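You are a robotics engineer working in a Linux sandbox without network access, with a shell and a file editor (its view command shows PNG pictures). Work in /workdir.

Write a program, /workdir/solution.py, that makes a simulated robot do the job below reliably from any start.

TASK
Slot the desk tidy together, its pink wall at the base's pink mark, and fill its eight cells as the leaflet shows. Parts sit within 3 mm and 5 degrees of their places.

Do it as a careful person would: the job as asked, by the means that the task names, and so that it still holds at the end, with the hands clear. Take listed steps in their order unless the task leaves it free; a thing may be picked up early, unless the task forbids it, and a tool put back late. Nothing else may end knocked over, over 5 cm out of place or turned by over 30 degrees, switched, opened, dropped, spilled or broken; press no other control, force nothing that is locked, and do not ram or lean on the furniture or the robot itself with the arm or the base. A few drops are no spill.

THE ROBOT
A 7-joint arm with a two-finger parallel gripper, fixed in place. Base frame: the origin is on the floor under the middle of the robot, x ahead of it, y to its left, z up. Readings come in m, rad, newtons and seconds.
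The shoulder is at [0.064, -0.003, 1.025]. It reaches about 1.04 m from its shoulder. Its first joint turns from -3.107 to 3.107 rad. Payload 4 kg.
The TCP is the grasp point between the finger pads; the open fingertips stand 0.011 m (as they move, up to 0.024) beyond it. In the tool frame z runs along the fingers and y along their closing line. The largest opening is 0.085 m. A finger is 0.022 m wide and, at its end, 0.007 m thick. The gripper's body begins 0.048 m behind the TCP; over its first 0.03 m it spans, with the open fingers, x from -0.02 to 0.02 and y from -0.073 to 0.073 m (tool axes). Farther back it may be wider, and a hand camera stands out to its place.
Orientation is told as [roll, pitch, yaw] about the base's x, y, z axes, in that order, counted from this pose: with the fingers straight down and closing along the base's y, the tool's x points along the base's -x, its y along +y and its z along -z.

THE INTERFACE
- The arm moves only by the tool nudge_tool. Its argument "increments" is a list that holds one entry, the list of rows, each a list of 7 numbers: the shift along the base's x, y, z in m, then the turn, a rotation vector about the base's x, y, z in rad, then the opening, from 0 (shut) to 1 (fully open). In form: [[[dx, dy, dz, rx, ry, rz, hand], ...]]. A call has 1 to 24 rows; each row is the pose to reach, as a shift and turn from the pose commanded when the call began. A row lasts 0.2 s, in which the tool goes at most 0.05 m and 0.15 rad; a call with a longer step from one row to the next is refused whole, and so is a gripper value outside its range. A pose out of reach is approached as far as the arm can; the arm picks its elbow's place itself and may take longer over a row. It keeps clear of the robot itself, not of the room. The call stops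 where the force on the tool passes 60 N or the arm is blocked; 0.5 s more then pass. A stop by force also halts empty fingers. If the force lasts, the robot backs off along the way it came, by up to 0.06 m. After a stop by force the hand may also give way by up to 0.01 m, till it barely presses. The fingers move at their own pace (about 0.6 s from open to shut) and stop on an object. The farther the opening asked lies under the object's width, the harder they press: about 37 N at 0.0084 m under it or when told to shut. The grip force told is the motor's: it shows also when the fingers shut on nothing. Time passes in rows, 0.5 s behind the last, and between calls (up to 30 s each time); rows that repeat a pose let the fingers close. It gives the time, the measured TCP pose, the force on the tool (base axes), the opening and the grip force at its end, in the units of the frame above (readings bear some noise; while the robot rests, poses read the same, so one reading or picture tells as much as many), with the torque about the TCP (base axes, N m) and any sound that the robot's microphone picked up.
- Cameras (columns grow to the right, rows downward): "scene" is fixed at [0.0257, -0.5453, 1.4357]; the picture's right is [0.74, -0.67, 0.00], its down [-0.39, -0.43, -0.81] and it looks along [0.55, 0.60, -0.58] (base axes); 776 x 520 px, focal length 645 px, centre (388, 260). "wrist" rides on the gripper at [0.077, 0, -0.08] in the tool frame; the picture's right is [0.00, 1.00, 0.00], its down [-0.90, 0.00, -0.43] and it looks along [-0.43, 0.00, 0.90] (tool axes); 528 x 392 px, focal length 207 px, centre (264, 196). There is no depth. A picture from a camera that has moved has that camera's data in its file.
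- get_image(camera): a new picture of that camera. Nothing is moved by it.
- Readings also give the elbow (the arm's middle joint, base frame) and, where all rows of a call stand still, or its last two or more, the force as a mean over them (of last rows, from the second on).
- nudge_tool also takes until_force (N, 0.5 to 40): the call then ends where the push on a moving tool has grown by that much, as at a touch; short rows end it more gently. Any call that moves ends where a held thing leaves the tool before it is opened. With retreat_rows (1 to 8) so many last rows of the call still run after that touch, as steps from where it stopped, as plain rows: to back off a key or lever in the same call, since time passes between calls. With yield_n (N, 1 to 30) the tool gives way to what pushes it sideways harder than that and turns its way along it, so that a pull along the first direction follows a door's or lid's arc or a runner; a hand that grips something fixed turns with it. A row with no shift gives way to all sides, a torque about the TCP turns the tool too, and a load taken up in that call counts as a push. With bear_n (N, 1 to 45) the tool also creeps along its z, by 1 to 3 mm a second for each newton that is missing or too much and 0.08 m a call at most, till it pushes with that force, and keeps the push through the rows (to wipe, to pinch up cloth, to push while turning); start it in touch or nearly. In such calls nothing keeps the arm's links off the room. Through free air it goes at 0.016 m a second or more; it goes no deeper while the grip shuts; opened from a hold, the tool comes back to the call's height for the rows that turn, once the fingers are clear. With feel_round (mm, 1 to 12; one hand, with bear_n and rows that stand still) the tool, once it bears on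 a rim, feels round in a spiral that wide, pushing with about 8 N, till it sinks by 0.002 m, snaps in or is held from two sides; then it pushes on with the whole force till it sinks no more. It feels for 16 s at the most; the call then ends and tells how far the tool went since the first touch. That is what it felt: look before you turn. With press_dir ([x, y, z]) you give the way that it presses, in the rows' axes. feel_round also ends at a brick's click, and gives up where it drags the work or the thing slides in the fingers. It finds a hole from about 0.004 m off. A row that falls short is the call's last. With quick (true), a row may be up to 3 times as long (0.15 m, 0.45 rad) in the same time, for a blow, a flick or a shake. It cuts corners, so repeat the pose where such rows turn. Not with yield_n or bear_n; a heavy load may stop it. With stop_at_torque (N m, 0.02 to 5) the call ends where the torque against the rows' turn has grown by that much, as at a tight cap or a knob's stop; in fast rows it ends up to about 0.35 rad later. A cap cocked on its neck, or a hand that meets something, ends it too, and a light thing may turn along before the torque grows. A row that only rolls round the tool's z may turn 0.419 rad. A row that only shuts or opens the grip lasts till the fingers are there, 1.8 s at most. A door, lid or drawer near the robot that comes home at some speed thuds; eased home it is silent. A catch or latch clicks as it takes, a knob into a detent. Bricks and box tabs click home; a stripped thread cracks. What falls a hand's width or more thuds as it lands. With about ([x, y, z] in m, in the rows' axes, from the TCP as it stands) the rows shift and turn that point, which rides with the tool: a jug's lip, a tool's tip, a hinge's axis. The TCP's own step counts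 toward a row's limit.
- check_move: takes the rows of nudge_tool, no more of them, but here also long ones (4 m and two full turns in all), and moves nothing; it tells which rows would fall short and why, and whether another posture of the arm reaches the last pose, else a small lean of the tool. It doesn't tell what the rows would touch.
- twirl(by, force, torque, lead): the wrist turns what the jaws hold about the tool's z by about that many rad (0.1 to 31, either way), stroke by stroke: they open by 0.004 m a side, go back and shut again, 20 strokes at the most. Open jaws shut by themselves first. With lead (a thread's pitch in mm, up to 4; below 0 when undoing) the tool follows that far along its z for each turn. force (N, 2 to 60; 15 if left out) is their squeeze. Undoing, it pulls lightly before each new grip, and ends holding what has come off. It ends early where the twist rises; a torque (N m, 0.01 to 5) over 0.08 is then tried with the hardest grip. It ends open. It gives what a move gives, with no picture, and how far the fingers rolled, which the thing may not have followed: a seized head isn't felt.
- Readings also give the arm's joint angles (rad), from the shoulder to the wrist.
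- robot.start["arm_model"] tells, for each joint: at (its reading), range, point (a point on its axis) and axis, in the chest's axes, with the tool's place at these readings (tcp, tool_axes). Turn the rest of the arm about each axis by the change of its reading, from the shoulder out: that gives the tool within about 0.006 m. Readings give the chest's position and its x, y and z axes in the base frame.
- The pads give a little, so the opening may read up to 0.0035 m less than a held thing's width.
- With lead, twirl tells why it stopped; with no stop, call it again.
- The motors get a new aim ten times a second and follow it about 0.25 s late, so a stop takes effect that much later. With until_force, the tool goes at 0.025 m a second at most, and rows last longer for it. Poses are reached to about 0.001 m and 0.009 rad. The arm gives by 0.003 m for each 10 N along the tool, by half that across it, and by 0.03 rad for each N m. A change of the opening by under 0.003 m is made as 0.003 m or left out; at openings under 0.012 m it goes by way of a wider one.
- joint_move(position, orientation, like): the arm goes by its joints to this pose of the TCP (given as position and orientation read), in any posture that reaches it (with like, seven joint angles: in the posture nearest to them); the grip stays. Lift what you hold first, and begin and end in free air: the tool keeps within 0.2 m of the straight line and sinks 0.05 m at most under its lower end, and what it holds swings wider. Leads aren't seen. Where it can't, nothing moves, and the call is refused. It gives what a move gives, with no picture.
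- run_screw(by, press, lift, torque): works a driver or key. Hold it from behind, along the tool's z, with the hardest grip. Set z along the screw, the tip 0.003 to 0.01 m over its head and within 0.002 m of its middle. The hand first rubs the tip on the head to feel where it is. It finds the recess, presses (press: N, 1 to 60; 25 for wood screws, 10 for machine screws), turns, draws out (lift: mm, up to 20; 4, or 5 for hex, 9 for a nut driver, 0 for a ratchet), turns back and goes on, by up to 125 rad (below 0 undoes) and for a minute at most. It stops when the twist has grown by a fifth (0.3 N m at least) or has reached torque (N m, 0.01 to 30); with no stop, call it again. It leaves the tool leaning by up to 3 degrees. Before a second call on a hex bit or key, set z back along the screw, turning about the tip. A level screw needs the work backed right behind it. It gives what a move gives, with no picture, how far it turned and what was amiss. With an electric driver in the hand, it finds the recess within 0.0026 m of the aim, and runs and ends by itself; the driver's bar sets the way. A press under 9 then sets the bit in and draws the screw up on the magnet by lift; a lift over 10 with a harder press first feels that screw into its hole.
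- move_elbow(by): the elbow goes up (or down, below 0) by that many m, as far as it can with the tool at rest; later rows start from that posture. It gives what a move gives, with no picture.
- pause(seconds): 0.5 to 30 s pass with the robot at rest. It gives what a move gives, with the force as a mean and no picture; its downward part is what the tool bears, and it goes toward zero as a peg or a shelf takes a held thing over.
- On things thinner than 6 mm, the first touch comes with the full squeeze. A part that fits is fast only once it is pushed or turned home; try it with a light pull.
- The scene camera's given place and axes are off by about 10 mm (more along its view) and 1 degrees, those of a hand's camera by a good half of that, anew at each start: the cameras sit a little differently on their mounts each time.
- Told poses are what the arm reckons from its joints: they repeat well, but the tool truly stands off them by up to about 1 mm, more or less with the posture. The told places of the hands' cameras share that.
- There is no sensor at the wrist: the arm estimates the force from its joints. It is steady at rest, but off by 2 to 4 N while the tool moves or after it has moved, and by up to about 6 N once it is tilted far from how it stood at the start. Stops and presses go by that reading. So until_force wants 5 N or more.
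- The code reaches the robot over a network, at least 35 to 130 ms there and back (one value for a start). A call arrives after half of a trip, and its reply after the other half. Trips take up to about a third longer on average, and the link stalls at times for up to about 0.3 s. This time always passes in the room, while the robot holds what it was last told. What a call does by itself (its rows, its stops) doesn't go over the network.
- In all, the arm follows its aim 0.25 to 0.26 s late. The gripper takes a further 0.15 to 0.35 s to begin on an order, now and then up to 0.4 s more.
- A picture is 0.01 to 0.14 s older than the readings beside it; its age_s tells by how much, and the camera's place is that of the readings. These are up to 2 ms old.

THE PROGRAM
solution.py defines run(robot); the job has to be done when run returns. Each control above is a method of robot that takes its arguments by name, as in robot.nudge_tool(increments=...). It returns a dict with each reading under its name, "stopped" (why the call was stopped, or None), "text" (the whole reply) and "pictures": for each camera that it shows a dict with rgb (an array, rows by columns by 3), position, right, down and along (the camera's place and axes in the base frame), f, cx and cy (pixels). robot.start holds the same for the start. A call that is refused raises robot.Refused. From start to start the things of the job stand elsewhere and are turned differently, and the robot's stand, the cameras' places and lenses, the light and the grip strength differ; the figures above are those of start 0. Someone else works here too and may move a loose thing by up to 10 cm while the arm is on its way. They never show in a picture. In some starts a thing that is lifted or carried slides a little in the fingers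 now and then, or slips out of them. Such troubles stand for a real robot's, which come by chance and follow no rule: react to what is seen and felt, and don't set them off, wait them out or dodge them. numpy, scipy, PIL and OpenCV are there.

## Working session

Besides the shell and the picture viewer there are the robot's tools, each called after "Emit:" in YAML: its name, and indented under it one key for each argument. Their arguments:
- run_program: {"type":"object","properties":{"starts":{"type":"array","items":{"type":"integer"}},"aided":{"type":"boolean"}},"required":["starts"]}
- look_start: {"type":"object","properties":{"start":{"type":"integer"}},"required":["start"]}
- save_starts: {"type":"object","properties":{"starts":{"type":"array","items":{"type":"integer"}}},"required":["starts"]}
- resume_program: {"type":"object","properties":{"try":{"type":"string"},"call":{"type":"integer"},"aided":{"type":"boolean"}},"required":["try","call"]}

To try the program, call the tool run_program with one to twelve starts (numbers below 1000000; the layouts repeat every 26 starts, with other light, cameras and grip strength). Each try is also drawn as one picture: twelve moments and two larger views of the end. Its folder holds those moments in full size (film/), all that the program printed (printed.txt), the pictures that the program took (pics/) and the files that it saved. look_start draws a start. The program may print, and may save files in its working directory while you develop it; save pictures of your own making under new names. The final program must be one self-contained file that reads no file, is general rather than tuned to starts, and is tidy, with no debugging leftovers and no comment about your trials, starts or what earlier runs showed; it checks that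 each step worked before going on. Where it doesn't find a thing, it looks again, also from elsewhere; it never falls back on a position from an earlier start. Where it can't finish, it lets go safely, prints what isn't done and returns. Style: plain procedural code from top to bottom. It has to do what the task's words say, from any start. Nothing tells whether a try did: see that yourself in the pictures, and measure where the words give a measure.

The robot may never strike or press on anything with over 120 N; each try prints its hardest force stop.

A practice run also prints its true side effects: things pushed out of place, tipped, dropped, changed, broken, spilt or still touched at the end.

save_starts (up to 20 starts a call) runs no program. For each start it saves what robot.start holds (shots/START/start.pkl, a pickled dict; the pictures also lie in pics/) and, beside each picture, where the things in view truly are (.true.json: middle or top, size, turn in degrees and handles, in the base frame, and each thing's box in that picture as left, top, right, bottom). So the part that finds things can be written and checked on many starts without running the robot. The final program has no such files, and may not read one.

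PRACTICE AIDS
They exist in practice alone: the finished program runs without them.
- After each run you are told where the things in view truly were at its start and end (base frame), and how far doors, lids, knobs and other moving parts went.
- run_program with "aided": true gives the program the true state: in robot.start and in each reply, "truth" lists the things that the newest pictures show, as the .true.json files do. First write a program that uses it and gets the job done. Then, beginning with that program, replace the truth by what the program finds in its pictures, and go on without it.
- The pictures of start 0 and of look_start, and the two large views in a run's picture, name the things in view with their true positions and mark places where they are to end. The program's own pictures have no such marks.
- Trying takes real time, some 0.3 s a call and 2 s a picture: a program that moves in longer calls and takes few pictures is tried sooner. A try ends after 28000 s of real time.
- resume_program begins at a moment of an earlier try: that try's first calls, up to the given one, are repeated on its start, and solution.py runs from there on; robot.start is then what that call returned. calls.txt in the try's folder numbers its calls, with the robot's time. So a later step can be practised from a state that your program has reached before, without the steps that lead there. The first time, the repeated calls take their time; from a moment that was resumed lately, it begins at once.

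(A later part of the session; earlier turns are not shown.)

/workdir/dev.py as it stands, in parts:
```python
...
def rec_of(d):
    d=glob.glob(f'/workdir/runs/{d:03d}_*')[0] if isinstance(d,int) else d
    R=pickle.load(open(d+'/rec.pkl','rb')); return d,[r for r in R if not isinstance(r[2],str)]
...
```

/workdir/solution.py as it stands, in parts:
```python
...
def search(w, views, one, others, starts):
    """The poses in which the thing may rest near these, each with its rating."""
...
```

```bash
cd /workdir; grep -n "yellow pot" runs/051_start728/log.txt | head -3; awk '/== ADVANCE yellow pot/{f=1} f' runs/051_start728/log.txt | cut -c1-200 | head -50; cat src/c_plan.py
```

```text
12:  25  search yellow pot [0.32, 0.15, 0.05, 0.05, 0.04, 0.04, 0.04, 0.03]
28:  25 located yellow pot [414.2 331.2 758.4] err[1.2 0.2 0.4] tilt 90.0/89 yaw -4.8/-85.0
475: 527 == ADVANCE yellow pot t 1051.0 cpu 153
 527 == ADVANCE yellow pot t 1051.0 cpu 153
 527  pick yellow pot at [450.  334.3 758.4] grip [11.6  0.  54.9] lean 55 spin 7 open 0.056 ('carry', [514.0, 386.0, 746.0], 0) handtilt 35
 530   loose yellow pot 0.53 [-1.6  0.3  0.5  0.6 -0.   0. ] err[ 0.7 -0.  -1.2] tilt 90.0/89 yaw 95.6/-85.0
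 532   loose yellow pot 0.68 [-0.7 -0.6  0.1 -0.4  0.   0. ] err[ 0.7 -0.5 -1.9] tilt 90.0/89 yaw 95.2/-85.0
 533  drive True touch 9 miss [ 0.2 -0.  -0.6] [ 0.  -0.1 -0.2] F [0.3 2.7 2.1] w 0.0561
 534  grip True 0.0357 29.4
 535   STOP stopped in row 10: the held thing left the tool; the commanded pose is now the measured one
 535   SETBACK the yellow pot slipped out of the fingers
 535 RECOVER
 538   tidy 0.6 [-0.5  0.2 -0.  -0.1]
 538   tidy 0.03 [0. 0. 0. 0.]
 538   tidy 0.37 [-0. -0.  0. -0.]
 538   tidy 0.0 [0. 0. 0. 0.]
 538   tidy 0.02 [0. 0. 0. 0.]
 538  refind [-0.5  0.2 -0.  -0.1]
 538 == ADVANCE yellow pot t 1072.5 cpu 156
 538  SURVEY yellow pot
 548   tidy 0.61 [ 0.2 -0.4 -0.   0.1]
 548    search yellow pot [0.0]
 548    hunt yellow pot []
 548   located yellow pot None 
 560   tidy 0.68 [-0.   0.2  0.  -0. ]
 560    search yellow pot [0.03, 0.02, 0.01, 0.01, 0.01, 0.01, 0.01, 0.0]
 560    hunt yellow pot [0.03, 0.02, 0.02, 0.01]
 560   located yellow pot None 
 560   SETBACK the yellow pot is not found
 560 RECOVER
 563   tidy 0.62 [-0.1  0.4 -0.  -0.1]
 563   tidy 0.07 [ 0.  0.  0. -0.]
 563   tidy 0.36 [ 0.  0.  0. -0.]
 563   tidy 0.0 [0. 0. 0. 0.]
 563   tidy 0.01 [0. 0. 0. 0.]
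 563  refind [-0.1  0.4 -0.  -0.1]
 563 == ADVANCE yellow pot t 1116.6 cpu 163
 563  SURVEY yellow pot
 577   tidy 0.68 [ 0.3 -0.2  0.   0.1]
 577    search yellow pot [0.02, 0.02, 0.02, 0.01, 0.01, 0.01, 0.01, 0.01]
 577    hunt yellow pot [0.05, 0.03, 0.03, 0.03]
 577   located yellow pot None 
 577   SETBACK the yellow pot is not found
 577 RECOVER
 580   tidy 0.6 [-0.5  0.1 -0.  -0. ]
 580   tidy 0.04 [ 0.  0.  0. -0.]
 580   tidy 0.34 [-0.  0.  0.  0.]
 580   tidy 0.0 [ 0.  0.  0. -0.]
 580   tidy 0.16 [ 0. -0.  0. -0.]
 580  refind [-0.5  0.1 -0.  -0. ]
 580 == ADVANCE yellow pot t 1143.2 cpu 168
 580  SURVEY yellow pot
 594   tidy 0.68 [ 0.3 -0.   0.   0. ]


# ---------------------------------------------------------------- planning grips

SHOULDER, UPPER_ARM, FOREARM, WRIST = np.array([0.06, 0, 1.025]), 0.4208, 0.3143, 0.31
LONGEST_SPAN = 0.728
FULL_OPENING = 0.085
TALLEST = 0.115
TIPPING_ANGLES = (0, 20, -20, 35, -35, 50, -50)


def wrist_of(tool):
    return tool[:3, 3] - WRIST * tool[:3, 2] - SHOULDER


def to_numbers(tool):
    """Position, swing from upright, and the spin counted so that it never passes the last joint's stop."""
    swing = unit(np.cross((0, 0, -1), tool[:3, 2])) * np.radians(tilt(-tool[:3, 2]))
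    spin, bearing = heading(Rotation.from_rotvec(-swing).apply(tool[:3, 0])), heading(wrist_of(tool))
    return np.r_[tool[:3, 3], swing[:2], np.radians(bearing + (spin - bearing + 180) % 360 - 180)]


def from_numbers(numbers):
    return twist(np.r_[numbers[:5], 0]) @ tool_pose((0, 0, 0), np.degrees(numbers[5]))


def between(start, end, step):
    """The poses from one to the other, at most a row apart."""
    a, b = to_numbers(start), to_numbers(end)
    count = int(max(np.linalg.norm(b[:3] - a[:3]) / step, np.linalg.norm(b[3:] - a[3:]) / 0.12)) + 1
    return [from_numbers(a + (b - a) * k / count) for k in range(1, count + 1)]


def strain(tool):
    """How awkward the pose is for the arm with its elbow up; infinite if out of reach."""
    wrist = wrist_of(tool)
    span = np.linalg.norm(wrist)
    if not 0.275 < span <= LONGEST_SPAN or wrist[0] < 0.1:
        return np.inf
    across = unit(np.cross((0, 0, 1), wrist))
    dip = np.arccos((FOREARM ** 2 + span ** 2 - UPPER_ARM ** 2) / (2 * FOREARM * span))
    forearm = unit(wrist) * np.cos(dip) + np.cross(across, unit(wrist)) * np.sin(dip)
    bend = np.degrees(np.arccos(forearm @ tool[:3, 2]))
    hinge = unit(np.cross(forearm, tool[:3, 2]))
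    roll = abs(np.degrees(np.arctan2(hinge @ tool[:3, 0], -hinge @ tool[:3, 1])))
    spin = abs(np.degrees(to_numbers(tool)[5]) - heading(wrist))
    if not 18 < bend < 110 or max(roll, spin) > 150 or hinge @ across < -0.55:
        return np.inf
    return (roll / 150) ** 2 + ramp(span, 0.7, LONGEST_SPAN) + ramp(span, 0.32, 0.275) + ramp(bend, 30, 18)


def drawn_in(tool):
    """The pose, shifted towards the robot if the arm is too short for it."""
    wrist = wrist_of(tool)
    excess = np.linalg.norm(wrist[:2]) - np.sqrt(LONGEST_SPAN ** 2 - wrist[2] ** 2) + 1e-6
    return shift(*(-max(excess, 0) * unit(wrist[:2])), 0) @ tool


def known(w, *without):
    return [one for one in w.things if one.pose is not None and not any(one is o for o in without)]


def next_part(w):
    return next((one for one in w.things if not one.placed), None)


def ceiling(w):
    """The height above which the hand and its load pass over everything, even if a wall swings down in the grip."""
    tops = [apply(one.pose, one.corners)[:, 2].max() for one in known(w, w.held)]
    may_swing = w.held and w.held.is_wall and abs(w.grip[0, 3]) > 0.01
    return max([w.mat + TALLEST] + tops) + (0.074 if may_swing else 0.014)


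def lowest(tool, load=np.zeros((0, 3))):
    """The lowest point of the hand and of the load, which is given in the tool's frame."""
    return apply(tool, np.vstack([hand_points(0.02), load]))[:, 2].min()


def raised(w, tool, load=np.zeros((0, 3))):
    return drawn_in(shift(0, 0, max(0, ceiling(w) - lowest(tool, load))) @ tool)


def standing(one):
    return tilt(one.pose[:3, 2]) < 30


def turns_of(one):
    """The turns about its upright that leave the thing looking the same."""
    return [turn('z', a) for a in range(0, 360, {'tube': 5, 'box': 90, 'long': 180, 'cross': 360}[one.kind])]


def level(one):
    """Rolls the model of a lying tube about its axis so that its y is level."""
    if one.kind == 'tube' and not standing(one):
        one.pose = one.pose @ turn('z', heading(one.pose[2, :2]))


def make_grip(cost, tool, width, room=0.02, reach=None):
    """A way to hold a thing. The tool's poses, as it holds and as it reaches for it, are in the thing's frame."""
    return SimpleNamespace(cost=cost, tool=tool, reach=tool if reach is None else reach, width=width,
                           opening=min(round(width + room, 3), FULL_OPENING))


def upright_grips(one):
    """Grips from above, with which the thing can be put in its place."""
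    if one.kind == 'long':
        return [make_grip((x / 24) ** 2 + lean / 40 + (27 - depth) / 12,
                          tool_pose((x * MM, 0, one.top + (24.5 - depth - lean / 20) * MM), 0, lean), one.width)
                for x in (0, -24, 24, -48) for lean in (0, 15, 30, 40, 50) for depth in (27, 19)]
    if one.kind == 'cross':
        return [make_grip(cost + lean / 20, tool_pose((x * MM, 0, z * MM), spin, lean), one.width)
                for x, z, cost in ((5.5, 60, 0), (21, 56, 4), (24, 57, 4), (27, 58, 4), (-24, 45, 5))
                for spin in (0, 180) for lean in (0, 10, 17, 24, 30)]
    back = shift(0, 0, 8 * MM - fingertip(one.width))
    return [make_grip((32 - depth) / 12 + abs(lean) / 12 + cost,
                      tool_pose((0, 0, one.body - (depth - 8) * MM), 0, lean) @ back, one.width, room)
            for depth in (32, 27, 22, 18, 15) for lean in (0, 12, -12, 24, -24)
            for room, cost in ((0.02, 0), (0.008, 3), (0.005, 8))]


def side_grips(one, leans, shares=(0.65, 0.5, 0.8)):
    """Grips on an item that lies, at some shares of its height."""
    return [make_grip(k / 4 + (14 - depth) / 6 + abs(share - 0.6) * 3,
                      tool_pose((0, 0, share * one.body), 0, lean) @ shift(0, 0, depth * MM - fingertip(one.width)),
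                      one.width)
            for k, lean in enumerate(leans) for depth in (13, 9, 6) for share in shares]


def edge_grips(one, edge, places, leans=(0, 30), angles=TIPPING_ANGLES):
    """Grips on an edge of a wall that leans, or lies with room for a finger under that edge.

    If the fingers come at an angle, one of them meets the edge first and tips the wall towards the other.
    """
    grips = []
    for angle, depth in itertools.product(angles, (14, 10)):
        side, slant, gap = np.sign(angle), np.radians(abs(angle)), 10 - 0.14 * abs(angle)
        opening = gap + (6 + gap + depth * np.sin(slant)) / np.cos(slant) + abs(angle) / 12
        tipped = shift(0, 3 * side * MM, 0) @ turn('x', angle) @ shift(0, side * (gap - opening / 2) * MM, 0)
        for x, spin, lean in itertools.product(places, (0, 180), leans):
            tool = tool_pose((x * MM, 0, -depth * MM), spin, lean) @ shift(0, 0, -fingertip(one.width))
            grips.append(make_grip((x / 24) ** 2 + lean / 30 + abs(angle) / 30 + (14 - depth), edge @ tool, one.width,
                                   (opening - 6) * MM, edge @ tipped @ tool))
    return grips


def places_along(one):
    """Where along a wall it may be gripped, in mm from its middle."""
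    return (0, 24, -24, 44, -44) + ((72, -72) if one.kind == 'long' else (54, -54))


def span_grips(one):
    """Grips on a wall that lies flat, with the fingertips at its top and lower edges, or at the sides of a tab."""
    spans, slope = [], np.degrees(np.arcsin(one.top_edge[2, 0]))
    for x in places_along(one):
        tab = 9 * MM * (abs(x) == 72)
        top, width = (apply(one.top_edge, np.array([(x + dx) * MM, 0, 0]))[2] + tab for dx in (0, 11))
        spans.append((abs(x) / 30, shift(x * MM, 0, top / 2 - tab) @ turn('y', -slope / 2), width))
        if tab:
            spans.append((5, shift(x * MM, 0, -12.5 * MM) @ turn('y', 90), 24 * MM))
    grips, slants = [], itertools.product((0, 25, -25), (0, 16, -16))
    for (cost, middle, width), face, spin, (lean, side), room in itertools.product(spans, (90, -90), (0, 180), slants,
                                                                                   (0.016, 0.008)):
        depth = 2.5 * MM + np.sin(np.radians(abs(side))) * (width / 2 + 0.01)
        tool = middle @ turn('x', face) @ tool_pose((0, 0, 0), spin, lean, side) @ shift(0, 0, depth - fingertip(width))
        grips.append(make_grip(cost + abs(lean) / 25 + abs(side) / 8 + 0.016 / room, tool, width, room))
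    return grips


def short_of_seat(one, tool):
    """How far above its seat a cross wall has to be let go if the fingers would meet the middle long wall."""
    fingers = apply(tool, hand_points(0.006))
    return max(0, 0.0535 - fingers[np.abs(fingers[:, 0]) < 0.004, 2].min(initial=1)) if one.kind == 'cross' else 0


def slight_opening(one):
    return round(one.width + (0.01 if one.is_wall else 0.005), 3)


def best_station(w, one, poses, tool, opening, obstacles, wanted):
    """Of some poses of the thing, each with a cost, the one that suits this pose of the tool best: (cost, pose)."""
    best, load = (np.inf, None), apply(inverse(tool), one.corners)
    usable = [(cost + 3 * abs((p @ tool)[2, 1]) + strain(p @ tool), p) for cost, p in poses
              if abs((p @ tool)[2, 1]) < 0.8 and (p @ tool)[2, 2] < -0.45]
    for cost, p in sorted(usable, key=lambda u: u[0]):
        if cost >= best[0]:
            break
        gap = clearance(w, apply(p @ tool, hand_points(opening)), obstacles)
        if gap > 0.3 * wanted * w.caution:
            cost += 4 * ramp(gap, wanted, 0.3 * wanted) ** 2 + strain(shift(0, 0, 0.04) @ p @ tool) / 2
            cost += strain(raised(w, p @ tool, load)) / 2
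            best = min(best, (cost, p), key=lambda b: b[0])
    return best


def imagine(record, **changes):
    return SimpleNamespace(**{**vars(record), **changes})


def set_back(slope, one):
    """The slope, moved back if the thing lies in it, for that shows how much room there is."""
    face = slope.hull[slope.hull[:, 0].argmin()]
    gap = (apply(inverse(slope.pose) @ one.pose, one.corners) @ face[:3] + face[3]).min()
    return imagine(slope, pose=shift(np.clip(0.008 - gap, 0, 0.05), 0, 0) @ slope.pose)


def obstacles_of(w, one):
    return known(w, one, *w.ignored) + [set_back(o, one) if o.kind == 'slope' else o for o in w.scenery]


def plan(w, one, grips, goals, seating=False):
    """The best way to take the thing to one of the goals, or None. After grips that missed, others get a chance."""
    level(one)
    obstacles, least, way = obstacles_of(w, one), np.inf, None
    starts = [(0, one.pose @ t) for t in turns_of(one)]
    for grip in grips:
        grip.cost += 2 * one.misses * w.random.random()
    for grip in sorted(grips, key=lambda g: g.cost):
        if grip.cost >= least or not goals:
            break
        wanted = 0.009 if grip.opening > slight_opening(one) else 0.004
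        effort, start = best_station(w, one, starts, grip.reach, grip.opening, obstacles, wanted)
        if grip.cost + effort < least:
            if seating:
                short = short_of_seat(one, grip.tool)
                tool = shift(0, 0, short + 0.004 * bool(short)) @ grip.tool
                more, goal = best_station(w, one, goals, tool, slight_opening(one), obstacles, 0.005)
            else:
                more, goal = best_station(w, one, goals, grip.tool, grip.opening, obstacles, 0.012)
            if grip.cost + effort + more < least:
                least = grip.cost + effort + more
                way = SimpleNamespace(start=start, grip=grip, goal=goal, action='seat' if seating else 'carry')
    return way


def seats_of(w, one):
    return [(0, w.base.pose @ one.seat @ t) for t in turns_of(one)]


def room_around(things, clouds=()):
    """A map of the table that tells how far each spot is from the things and from some clouds of points."""
    bare = np.ones(GRID.shape[:2], np.uint8)
    for points in [apply(one.pose, one.corners) for one in things] + list(clouds):
        cv2.fillConvexPoly(bare, cv2.convexHull(cells_of(points)), 0)
    return cv2.distanceTransform(bare, cv2.DIST_L2, 5) * CELL


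def mat_places(w, one, rest, yaws=range(0, 360, 30)):
    """Poses, each with a cost, in which the thing has room on the mat when it rests so. Near by is best."""
    waiting = [o for o in known(w, one) if o is next_part(w) or (o.is_wall and not o.placed)]
    room = np.minimum(room_around(known(w, one) + w.scenery[2:], w.reserved), room_around(waiting) - 0.02)
    room *= beyond_mat(w, GRID) < -0.008
    rest = rest @ pose(-one.middle)
    rest, places = shift(0, 0, w.mat - apply(rest, one.corners)[:, 2].min()) @ rest, []
    for yaw in yaws:
        shape = stamp([one.corners], turn('z', yaw) @ rest, 2 * int(one.radius / CELL) + 3) > 0
        gaps = cv2.erode(room, shape.astype(np.uint8))[::14, ::14]
        for spot, gap in zip(GRID[::14, ::14][gaps > 0.015], gaps[gaps > 0.015]):
            cost = 3 * ramp(gap, 0.07, 0.015) + 2 * np.linalg.norm(spot - one.pose[:2, 3])
            cost += 3 * ramp(spot[0] - w.scenery[0].pose[0, 3], 0.05, 0.12)
            cost += 12 * ramp(np.linalg.norm(spot - SHOULDER[:2]), 0.66, 0.8)
            places.append((cost, shift(*spot, 0) @ turn('z', yaw) @ rest))
    return places


def rack_places(w, one):
    """Poses, each with a cost, in which a wall lies flat on a rack and its top edge juts out."""
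    balance = np.array([0.005, 0, 0.027]) if one.kind == 'cross' else np.array([0, 0, 0.5 * one.top - 0.004])
    body, others, places = points_on(one.pieces, 8 * MM), known(w, one, *w.ignored), []
    for rack, end, yaw, face in itertools.product(w.scenery[2:], (0, -1, 1), range(0, 360, 90), (90, -90)):
        x = rack.middle[0] + end * (np.ptp(rack.corners[:, 0]) / 2 - 0.011)
        place = rack.pose @ shift(x, 0, rack.top + one.width / 2) @ turn('z', yaw) @ turn('x', face) @ pose(-balance)
        if clearance(w, apply(place, body), others) > 0.008:
            places.append((np.linalg.norm(place[:3, 3] - one.pose[:3, 3]) + 4 * (rack.top < 0.02), place))
    return places


def onward(w, one, places, grips):
    """The places from which the thing can be taken on with one of the grips, with what that costs."""
    scenes = [(0, obstacles_of(w, one))]
    if one.is_wall:
        scenes.append((8, [o for o in known(w, one) if o.is_wall or o.placed] + w.scenery))
    rated = [(min(extra + best_station(w, one, [place], g.reach, g.opening, obstacles, 0.012)[0]
                  for g in grips for extra, obstacles in scenes), place[1]) for place in places]
    return [place for place in rated if place[0] < np.inf]


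def plan_seat(w, one):
    """A plan to put the standing part in its seat."""
    return plan(w, one, upright_grips(one), seats_of(w, one), seating=True) if standing(one) else None


def plan_stand(w, one):
    """A plan to set the thing upright on the bare mat, a wall about the way round that it goes in."""
    grips = upright_grips(one) if standing(one) else []
    if not one.is_wall:
        return plan(w, one, grips or side_grips(one, (-45, -55, -37)), mat_places(w, one, np.eye(4)))
    may_be_racked = tilt(one.pose[:3, 2]) < 3.5
    grips += edge_grips(one, one.top_edge, places_along(one), angles=[0] if may_be_racked else TIPPING_ANGLES)
    return plan(w, one, grips, mat_places(w, one, np.eye(4), range(-90, 91 if one.kind == 'cross' else 270, 30)))


def plan_lay_item(w, one):
    """A plan to lay the item on the mat so that it can be set upright from there."""
    grips = side_grips(one, (90, -90, 105, -105, 75, -75, 120, -120, 135, -135), (0.65, 0.5, 0.8, 0.25))
    places = [(cost, p @ turn('z', a)) for cost, p in mat_places(w, one, turn('y', 90)) for a in (0, 180)]
    then = [SimpleNamespace(reach=turn('z', a) @ g.reach, opening=g.opening)
            for g in side_grips(one, [-45])[3:4] for a in (0, 180)]
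    return plan(w, one, grips, onward(imagine(w, scenery=w.scenery[1:]), one, places, then))


def plan_lay_wall(w, one):
    """A plan to lay the wall on a rack so that it can be set upright from there."""
    places = onward(w, one, rack_places(w, one), edge_grips(one, one.top_edge, [0], [0], (50, -50)))
    slanted = [(cost + 2, shift(0, 0, 0.003) @ place @ about(one.middle, turn('x', angle)))
               for cost, place in places for angle in (-16, 16)]
    return plan(w, one, span_grips(one), places + slanted)


def plan_topple(w, one):
    """A plan to take a wall by its lower edge, which points up, and let it lie down on the mat."""
    grips = edge_grips(one, turn('x', 180), places_along(one)[:5])
    grips += edge_grips(one, shift(0, 0, -9 * MM) @ turn('x', 180), places_along(one)[5:])
    return plan(w, one, grips, mat_places(w, one, turn('x', 142)))


def push_grips(one, spot, ahead):
    """Ways to set the shut fingers against a spot on a fallen wall's edge, to push it in a level direction."""
    grips, local = [], inverse(one.pose)
    for spin, lean in [(0, 0)] + list(itertools.product((90, 180, 270), (0, 20, 35))):
        tool = tool_pose(spot - 0.012 * ahead, heading(ahead) + spin, lean) @ shift(0, 0, -fingertip(0))
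        tool = shift(0, 0, spot[2] - MM - lowest(tool)) @ tool
        grips.append(make_grip(lean / 20 + strain(tool), local @ tool, 0, 0, local @ pose(-0.008 * ahead) @ tool))
    return grips


def pushed_places(w, one, ahead):
    """Poses, each with a cost, to which a fallen wall can be pushed on the mat before it meets something."""
    body = apply(one.pose, points_on(one.pieces, 6 * MM))
    gaps = [(other, min(clearance(w, body, [other]), 0.003) - MM) for other in obstacles_of(w, one)]
    for distance in np.arange(0.01, 0.11, 0.01):
        pushed = body + distance * ahead
        if beyond_mat(w, pushed).max() > max(beyond_mat(w, body).max(), 0) + MM or any(
                clearance(w, pushed, [other]) < gap for other, gap in gaps):
            return
        yield distance / 0.03, pose(distance * ahead) @ one.pose


def plan_push(w, one, aimed=True):
    """A plan to push a fallen wall to where it can be taken, or if not aimed, just to somewhere else."""
    then, options = edge_grips(one, one.top_edge, places_along(one), [0]) + span_grips(one)[::6], []
    for edge in [] if standing(one) else one.pose @ one.edges:
        ahead = -unit(edge[:3, 2] * (1, 1, 0))
        places = list(pushed_places(w, one, ahead))[1:]
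        places = onward(w, one, places, then) if aimed else [(9 * w.random.random(), p) for _, p in places]
        options += [(cost + grip.cost, grip, p) for grip in push_grips(one, edge[:3, 3], ahead) for cost, p in places]
    for _, grip, goal in sorted(options, key=lambda option: option[0]):
        tools = [shift(0, 0, 0.003) @ tool for tool in between(one.pose @ grip.reach, goal @ grip.tool, 0.01)]
        hand = np.vstack([apply(tool, hand_points(0)) for tool in [one.pose @ grip.reach] + tools])
        if max(map(strain, tools)) < np.inf and clearance(w, hand, obstacles_of(w, one)) > 0.004 * w.caution:
            return SimpleNamespace(start=one.pose, grip=grip, goal=goal, action='push')
    return None


def plan_aside(w, one):
    return plan_stand(w, one) or (None if one.is_wall else plan_lay_item(w, one))


def plan_item(w, one):
    return plan_seat(w, one) or (plan_stand if standing(one) else plan_aside)(w, one)


def in_the_way(w, one, planner, walls_too):
    """Loose things without which the planner finds a way, each with the spaces that this way needs."""
    loose = sorted((o for o in known(w, one) if not o.placed and (walls_too or not o.is_wall)),
                   key=lambda o: clearance(w, apply(o.pose, o.middle)[None], [one])
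                   + 0.1 * np.linalg.norm(o.pose[:3, 3] - one.pose[:3, 3]))
    if not planner(imagine(w, ignored=loose), one):
        return
    items, walls = [o for o in loose if not o.is_wall], [o for o in loose if o.is_wall]
    for ignored in [[o] for o in items[:4]] + [items] + [[o] + items for o in walls[:2]] + [loose] * walls_too:
        way = planner(imagine(w, ignored=ignored), one)
        if way:
            spaces = [apply(tool, hand_points(way.grip.opening))
                      for tool in (way.start @ way.grip.reach, way.goal @ way.grip.tool)]
            spaces = [points[points[:, 2] < w.mat + TALLEST] for points in spaces]
            spaces.append(apply(way.goal, points_on(one.pieces, 8 * MM)))
            needed = min(0.008, clearance(w, np.vstack(spaces), []))
            yield from ((other, spaces) for other in ignored if clearance(w, np.vstack(spaces), [other]) < needed)


def plan_clearing(w, one, planner, walls_too, depth=2):
    """A plan for the thing, or else one to clear another out of its way: (thing, plan or None)."""
    way = planner(w, one)
    for other, spaces in in_the_way(w, one, planner, walls_too) if depth and not way else []:
        cleared = plan_clearing(imagine(w, reserved=w.reserved + spaces), other, plan_aside, walls_too, depth - 1)
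        if cleared[1]:
            return cleared
    return one, way


def stand_in(w, one):
    """Cross walls are all alike: one that can be taken as it stands, if this one has fallen clear of the tidy."""
    body, tidy = apply(one.pose, points_on(one.pieces, 8 * MM)), [o for o in w.things if o.placed]
    if one.kind != 'cross' or standing(one) or clearance(w, body, tidy) < 0.01:
        return one
    return next((o for o in known(w, *tidy) if o.kind == 'cross' and plan_seat(w, o)), one)


def plan_next(w, one):
    """The next move that brings the part nearer to its seat. Awkward and tight ways wait until it is seen well."""
    planners = [plan_seat] if one.is_wall else [plan_item]
    if one.is_wall and one.moves > 1:
        planners += [plan_stand, plan_lay_wall, plan_topple, plan_push]
    cautions = (1, 0.3) if one.moves > 2 else (1,)
    for caution, walls_too, planner in itertools.product(cautions, (False, True), planners):
        moved, way = plan_clearing(imagine(w, caution=caution), one, planner, walls_too)
        if way:
            return moved, way
    return one, plan_push(imagine(w, caution=0.3), one, aimed=False) if one.is_wall and one.moves > 2 else None
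```

View /workdir/runs/051_start728/film.png

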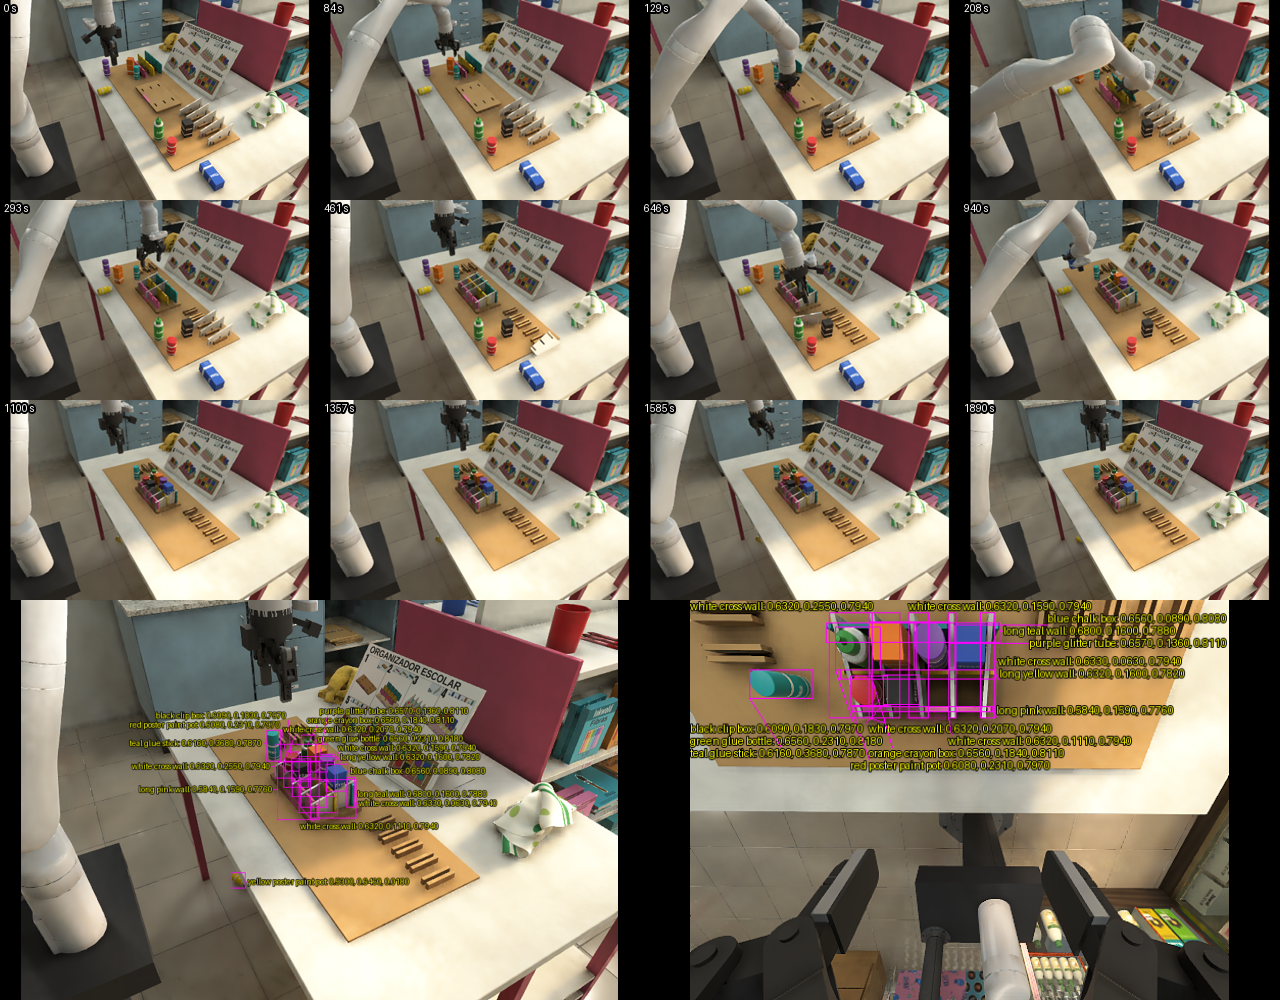

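```bash
cd /workdir && cat > k8.py <<'E'
from dev import *
import re
for d in sorted(glob.glob('runs/0[2-5]*')):
    if not os.path.exists(d+'/log.txt') or not os.path.exists(d+'/rec.pkl'): continue
    L=open(d+'/log.txt').read().split('\n')
    if '_EXTRA=\'\'' not in open(d+'/solution.py').read() or '_RESUME=None' not in open(d+'/solution.py').read(): continue
    idx=[i for i,l in enumerate(L) if 'slipped out' in l]
    if not idx: continue
    _,R=rec_of(d)
    for i in idx:
        name=re.search(r'the (.*) slipped',L[i]).group(1); n=int(L[i].split()[0])
        if 'wall' in name: continue
        pk=[l for l in L[:i] if ' pick ' in l][-1]; at=re.search(r'at \[(.*?)\]',pk).group(1); n0=int(pk.split()[0])
        loc=[l for l in L[i:] if 'located '+name in l and 'None' not in l][:1]
        print(d[5:],name,'| from',at,'seat' if ' seat' in pk else 'carry','| tcp',np.round(np.array(R[n][2]['position'])*1000),'| ->',re.search(r'\[(.*?)\]',loc[0]).group(1) if loc else None)
E
python k8.py; cat t6.py | head -30
```

```text
022_start0 teal stick | from 542.  386.  745.9 carry | tcp [541. 386. 961.] | -> None
023_start0 orange box | from 611.6 441.3 745.4 carry | tcp [536. 398. 966.] | -> 582.5 429.3 795.6
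023_start0 blue box | from 514.  -62.  745.9 seat | tcp [654.  88. 984.] | -> 543.1  50.7 793.8
023_start7 yellow pot | from 484.3 319.1 744.2 seat | tcp [483. 317. 925.] | -> 486.8 316.5 781.3
026_start200 purple tube | from 438.2 453.6 763.4 carry | tcp [436. 466. 916.] | -> 419.  455.  763.4
026_start200 blue box | from  535.1 -368.9  739.8 seat | tcp [ 546. -166.  984.] | ->  544.6 -205.   792.4
026_start201 yellow pot | from 446.5 424.9 758.  carry | tcp [393. 428. 877.] | -> 384.4 430.2 775. 
026_start202 blue box | from  406.3 -464.5  738.7 seat | tcp [ 467. -301.  984.] | ->  447.  -354.1  791.5
026_start205 orange box | from 542.  358.  745.7 seat | tcp [551. 340. 980.] | -> 540.1 356.9 794.8
026_start206 blue box | from  607.4 -201.8  745.  seat | tcp [ 607. -202.  950.] | ->  613.9 -203.   792.6
026_start207 green bottle | from  503.5 -257.   744.7 seat | tcp [ 502. -257.  926.] | ->  501.7 -263.1  802.3
026_start207 purple tube | from 382.8 403.2 744.7 seat | tcp [505. 143. 981.] | -> 481.1 257.4 763.7
026_start207 yellow pot | from 385.1 341.6 744.5 seat | tcp [409. 277. 966.] | -> 394.3 337.9 780.4
026_start213 orange box | from 458.  218.  746.8 carry | tcp [458. 218. 967.] | -> 457.  217.9 796. 
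033_start307 black box | from  594.4 -146.6  744.8 seat | tcp [ 594. -146.  946.] | ->  592.7 -146.3  781.4
033_start311 orange box | from 506.3 397.8 745.2 carry | tcp [458. 442. 966.] | -> 457.8 439.4 795.3
039_start505 green bottle | from 402.  498.  745.9 seat | tcp [403. 498. 945.] | -> 402.2 496.6 802.3
039_start505 blue box | from  549.4 -374.7  740.8 seat | tcp [ 552. -224.  985.] | ->  549.8 -264.3  792.3
039_start507 red pot | from 562.8 -75.4 743.7 seat | tcp [558. -76. 961.] | -> 568.1 -30.8 772.4
039_start510 yellow pot | from 505.6 315.4 745.3 seat | tcp [503. 314. 940.] | -> 503.  311.  781.1
051_start712 yellow pot | from 621.  238.4 744.8 seat | tcp [615. 178. 966.] | -> 621.6 238.9 781. 
051_start728 yellow pot | from 450.  334.3 758.4 carry | tcp [410. 338. 922.] | -> 910.6  68.1 786.1
from dev import *
import json
def layout(k):
    T={}
    for f in glob.glob(f'shots/{k}/**/*.true.json',recursive=True):
        J=json.load(open(f))
        for t in truths(J): T[t['name']+(str(round(t['centre'][1],2)) if 'cross' in t['name'] else '')]=t
    return T
if __name__=='__main__':
  for k in range(26):
    T=layout(k); print(k,len(T),[ (n[:6],t['centre'][:2],t['yaw'],t['tilt']) for n,t in T.items() if t['tilt']>3], [n for n in T if 'wall' not in n and n.split()[0] not in 'green orange purple blue red black yellow teal'])
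```

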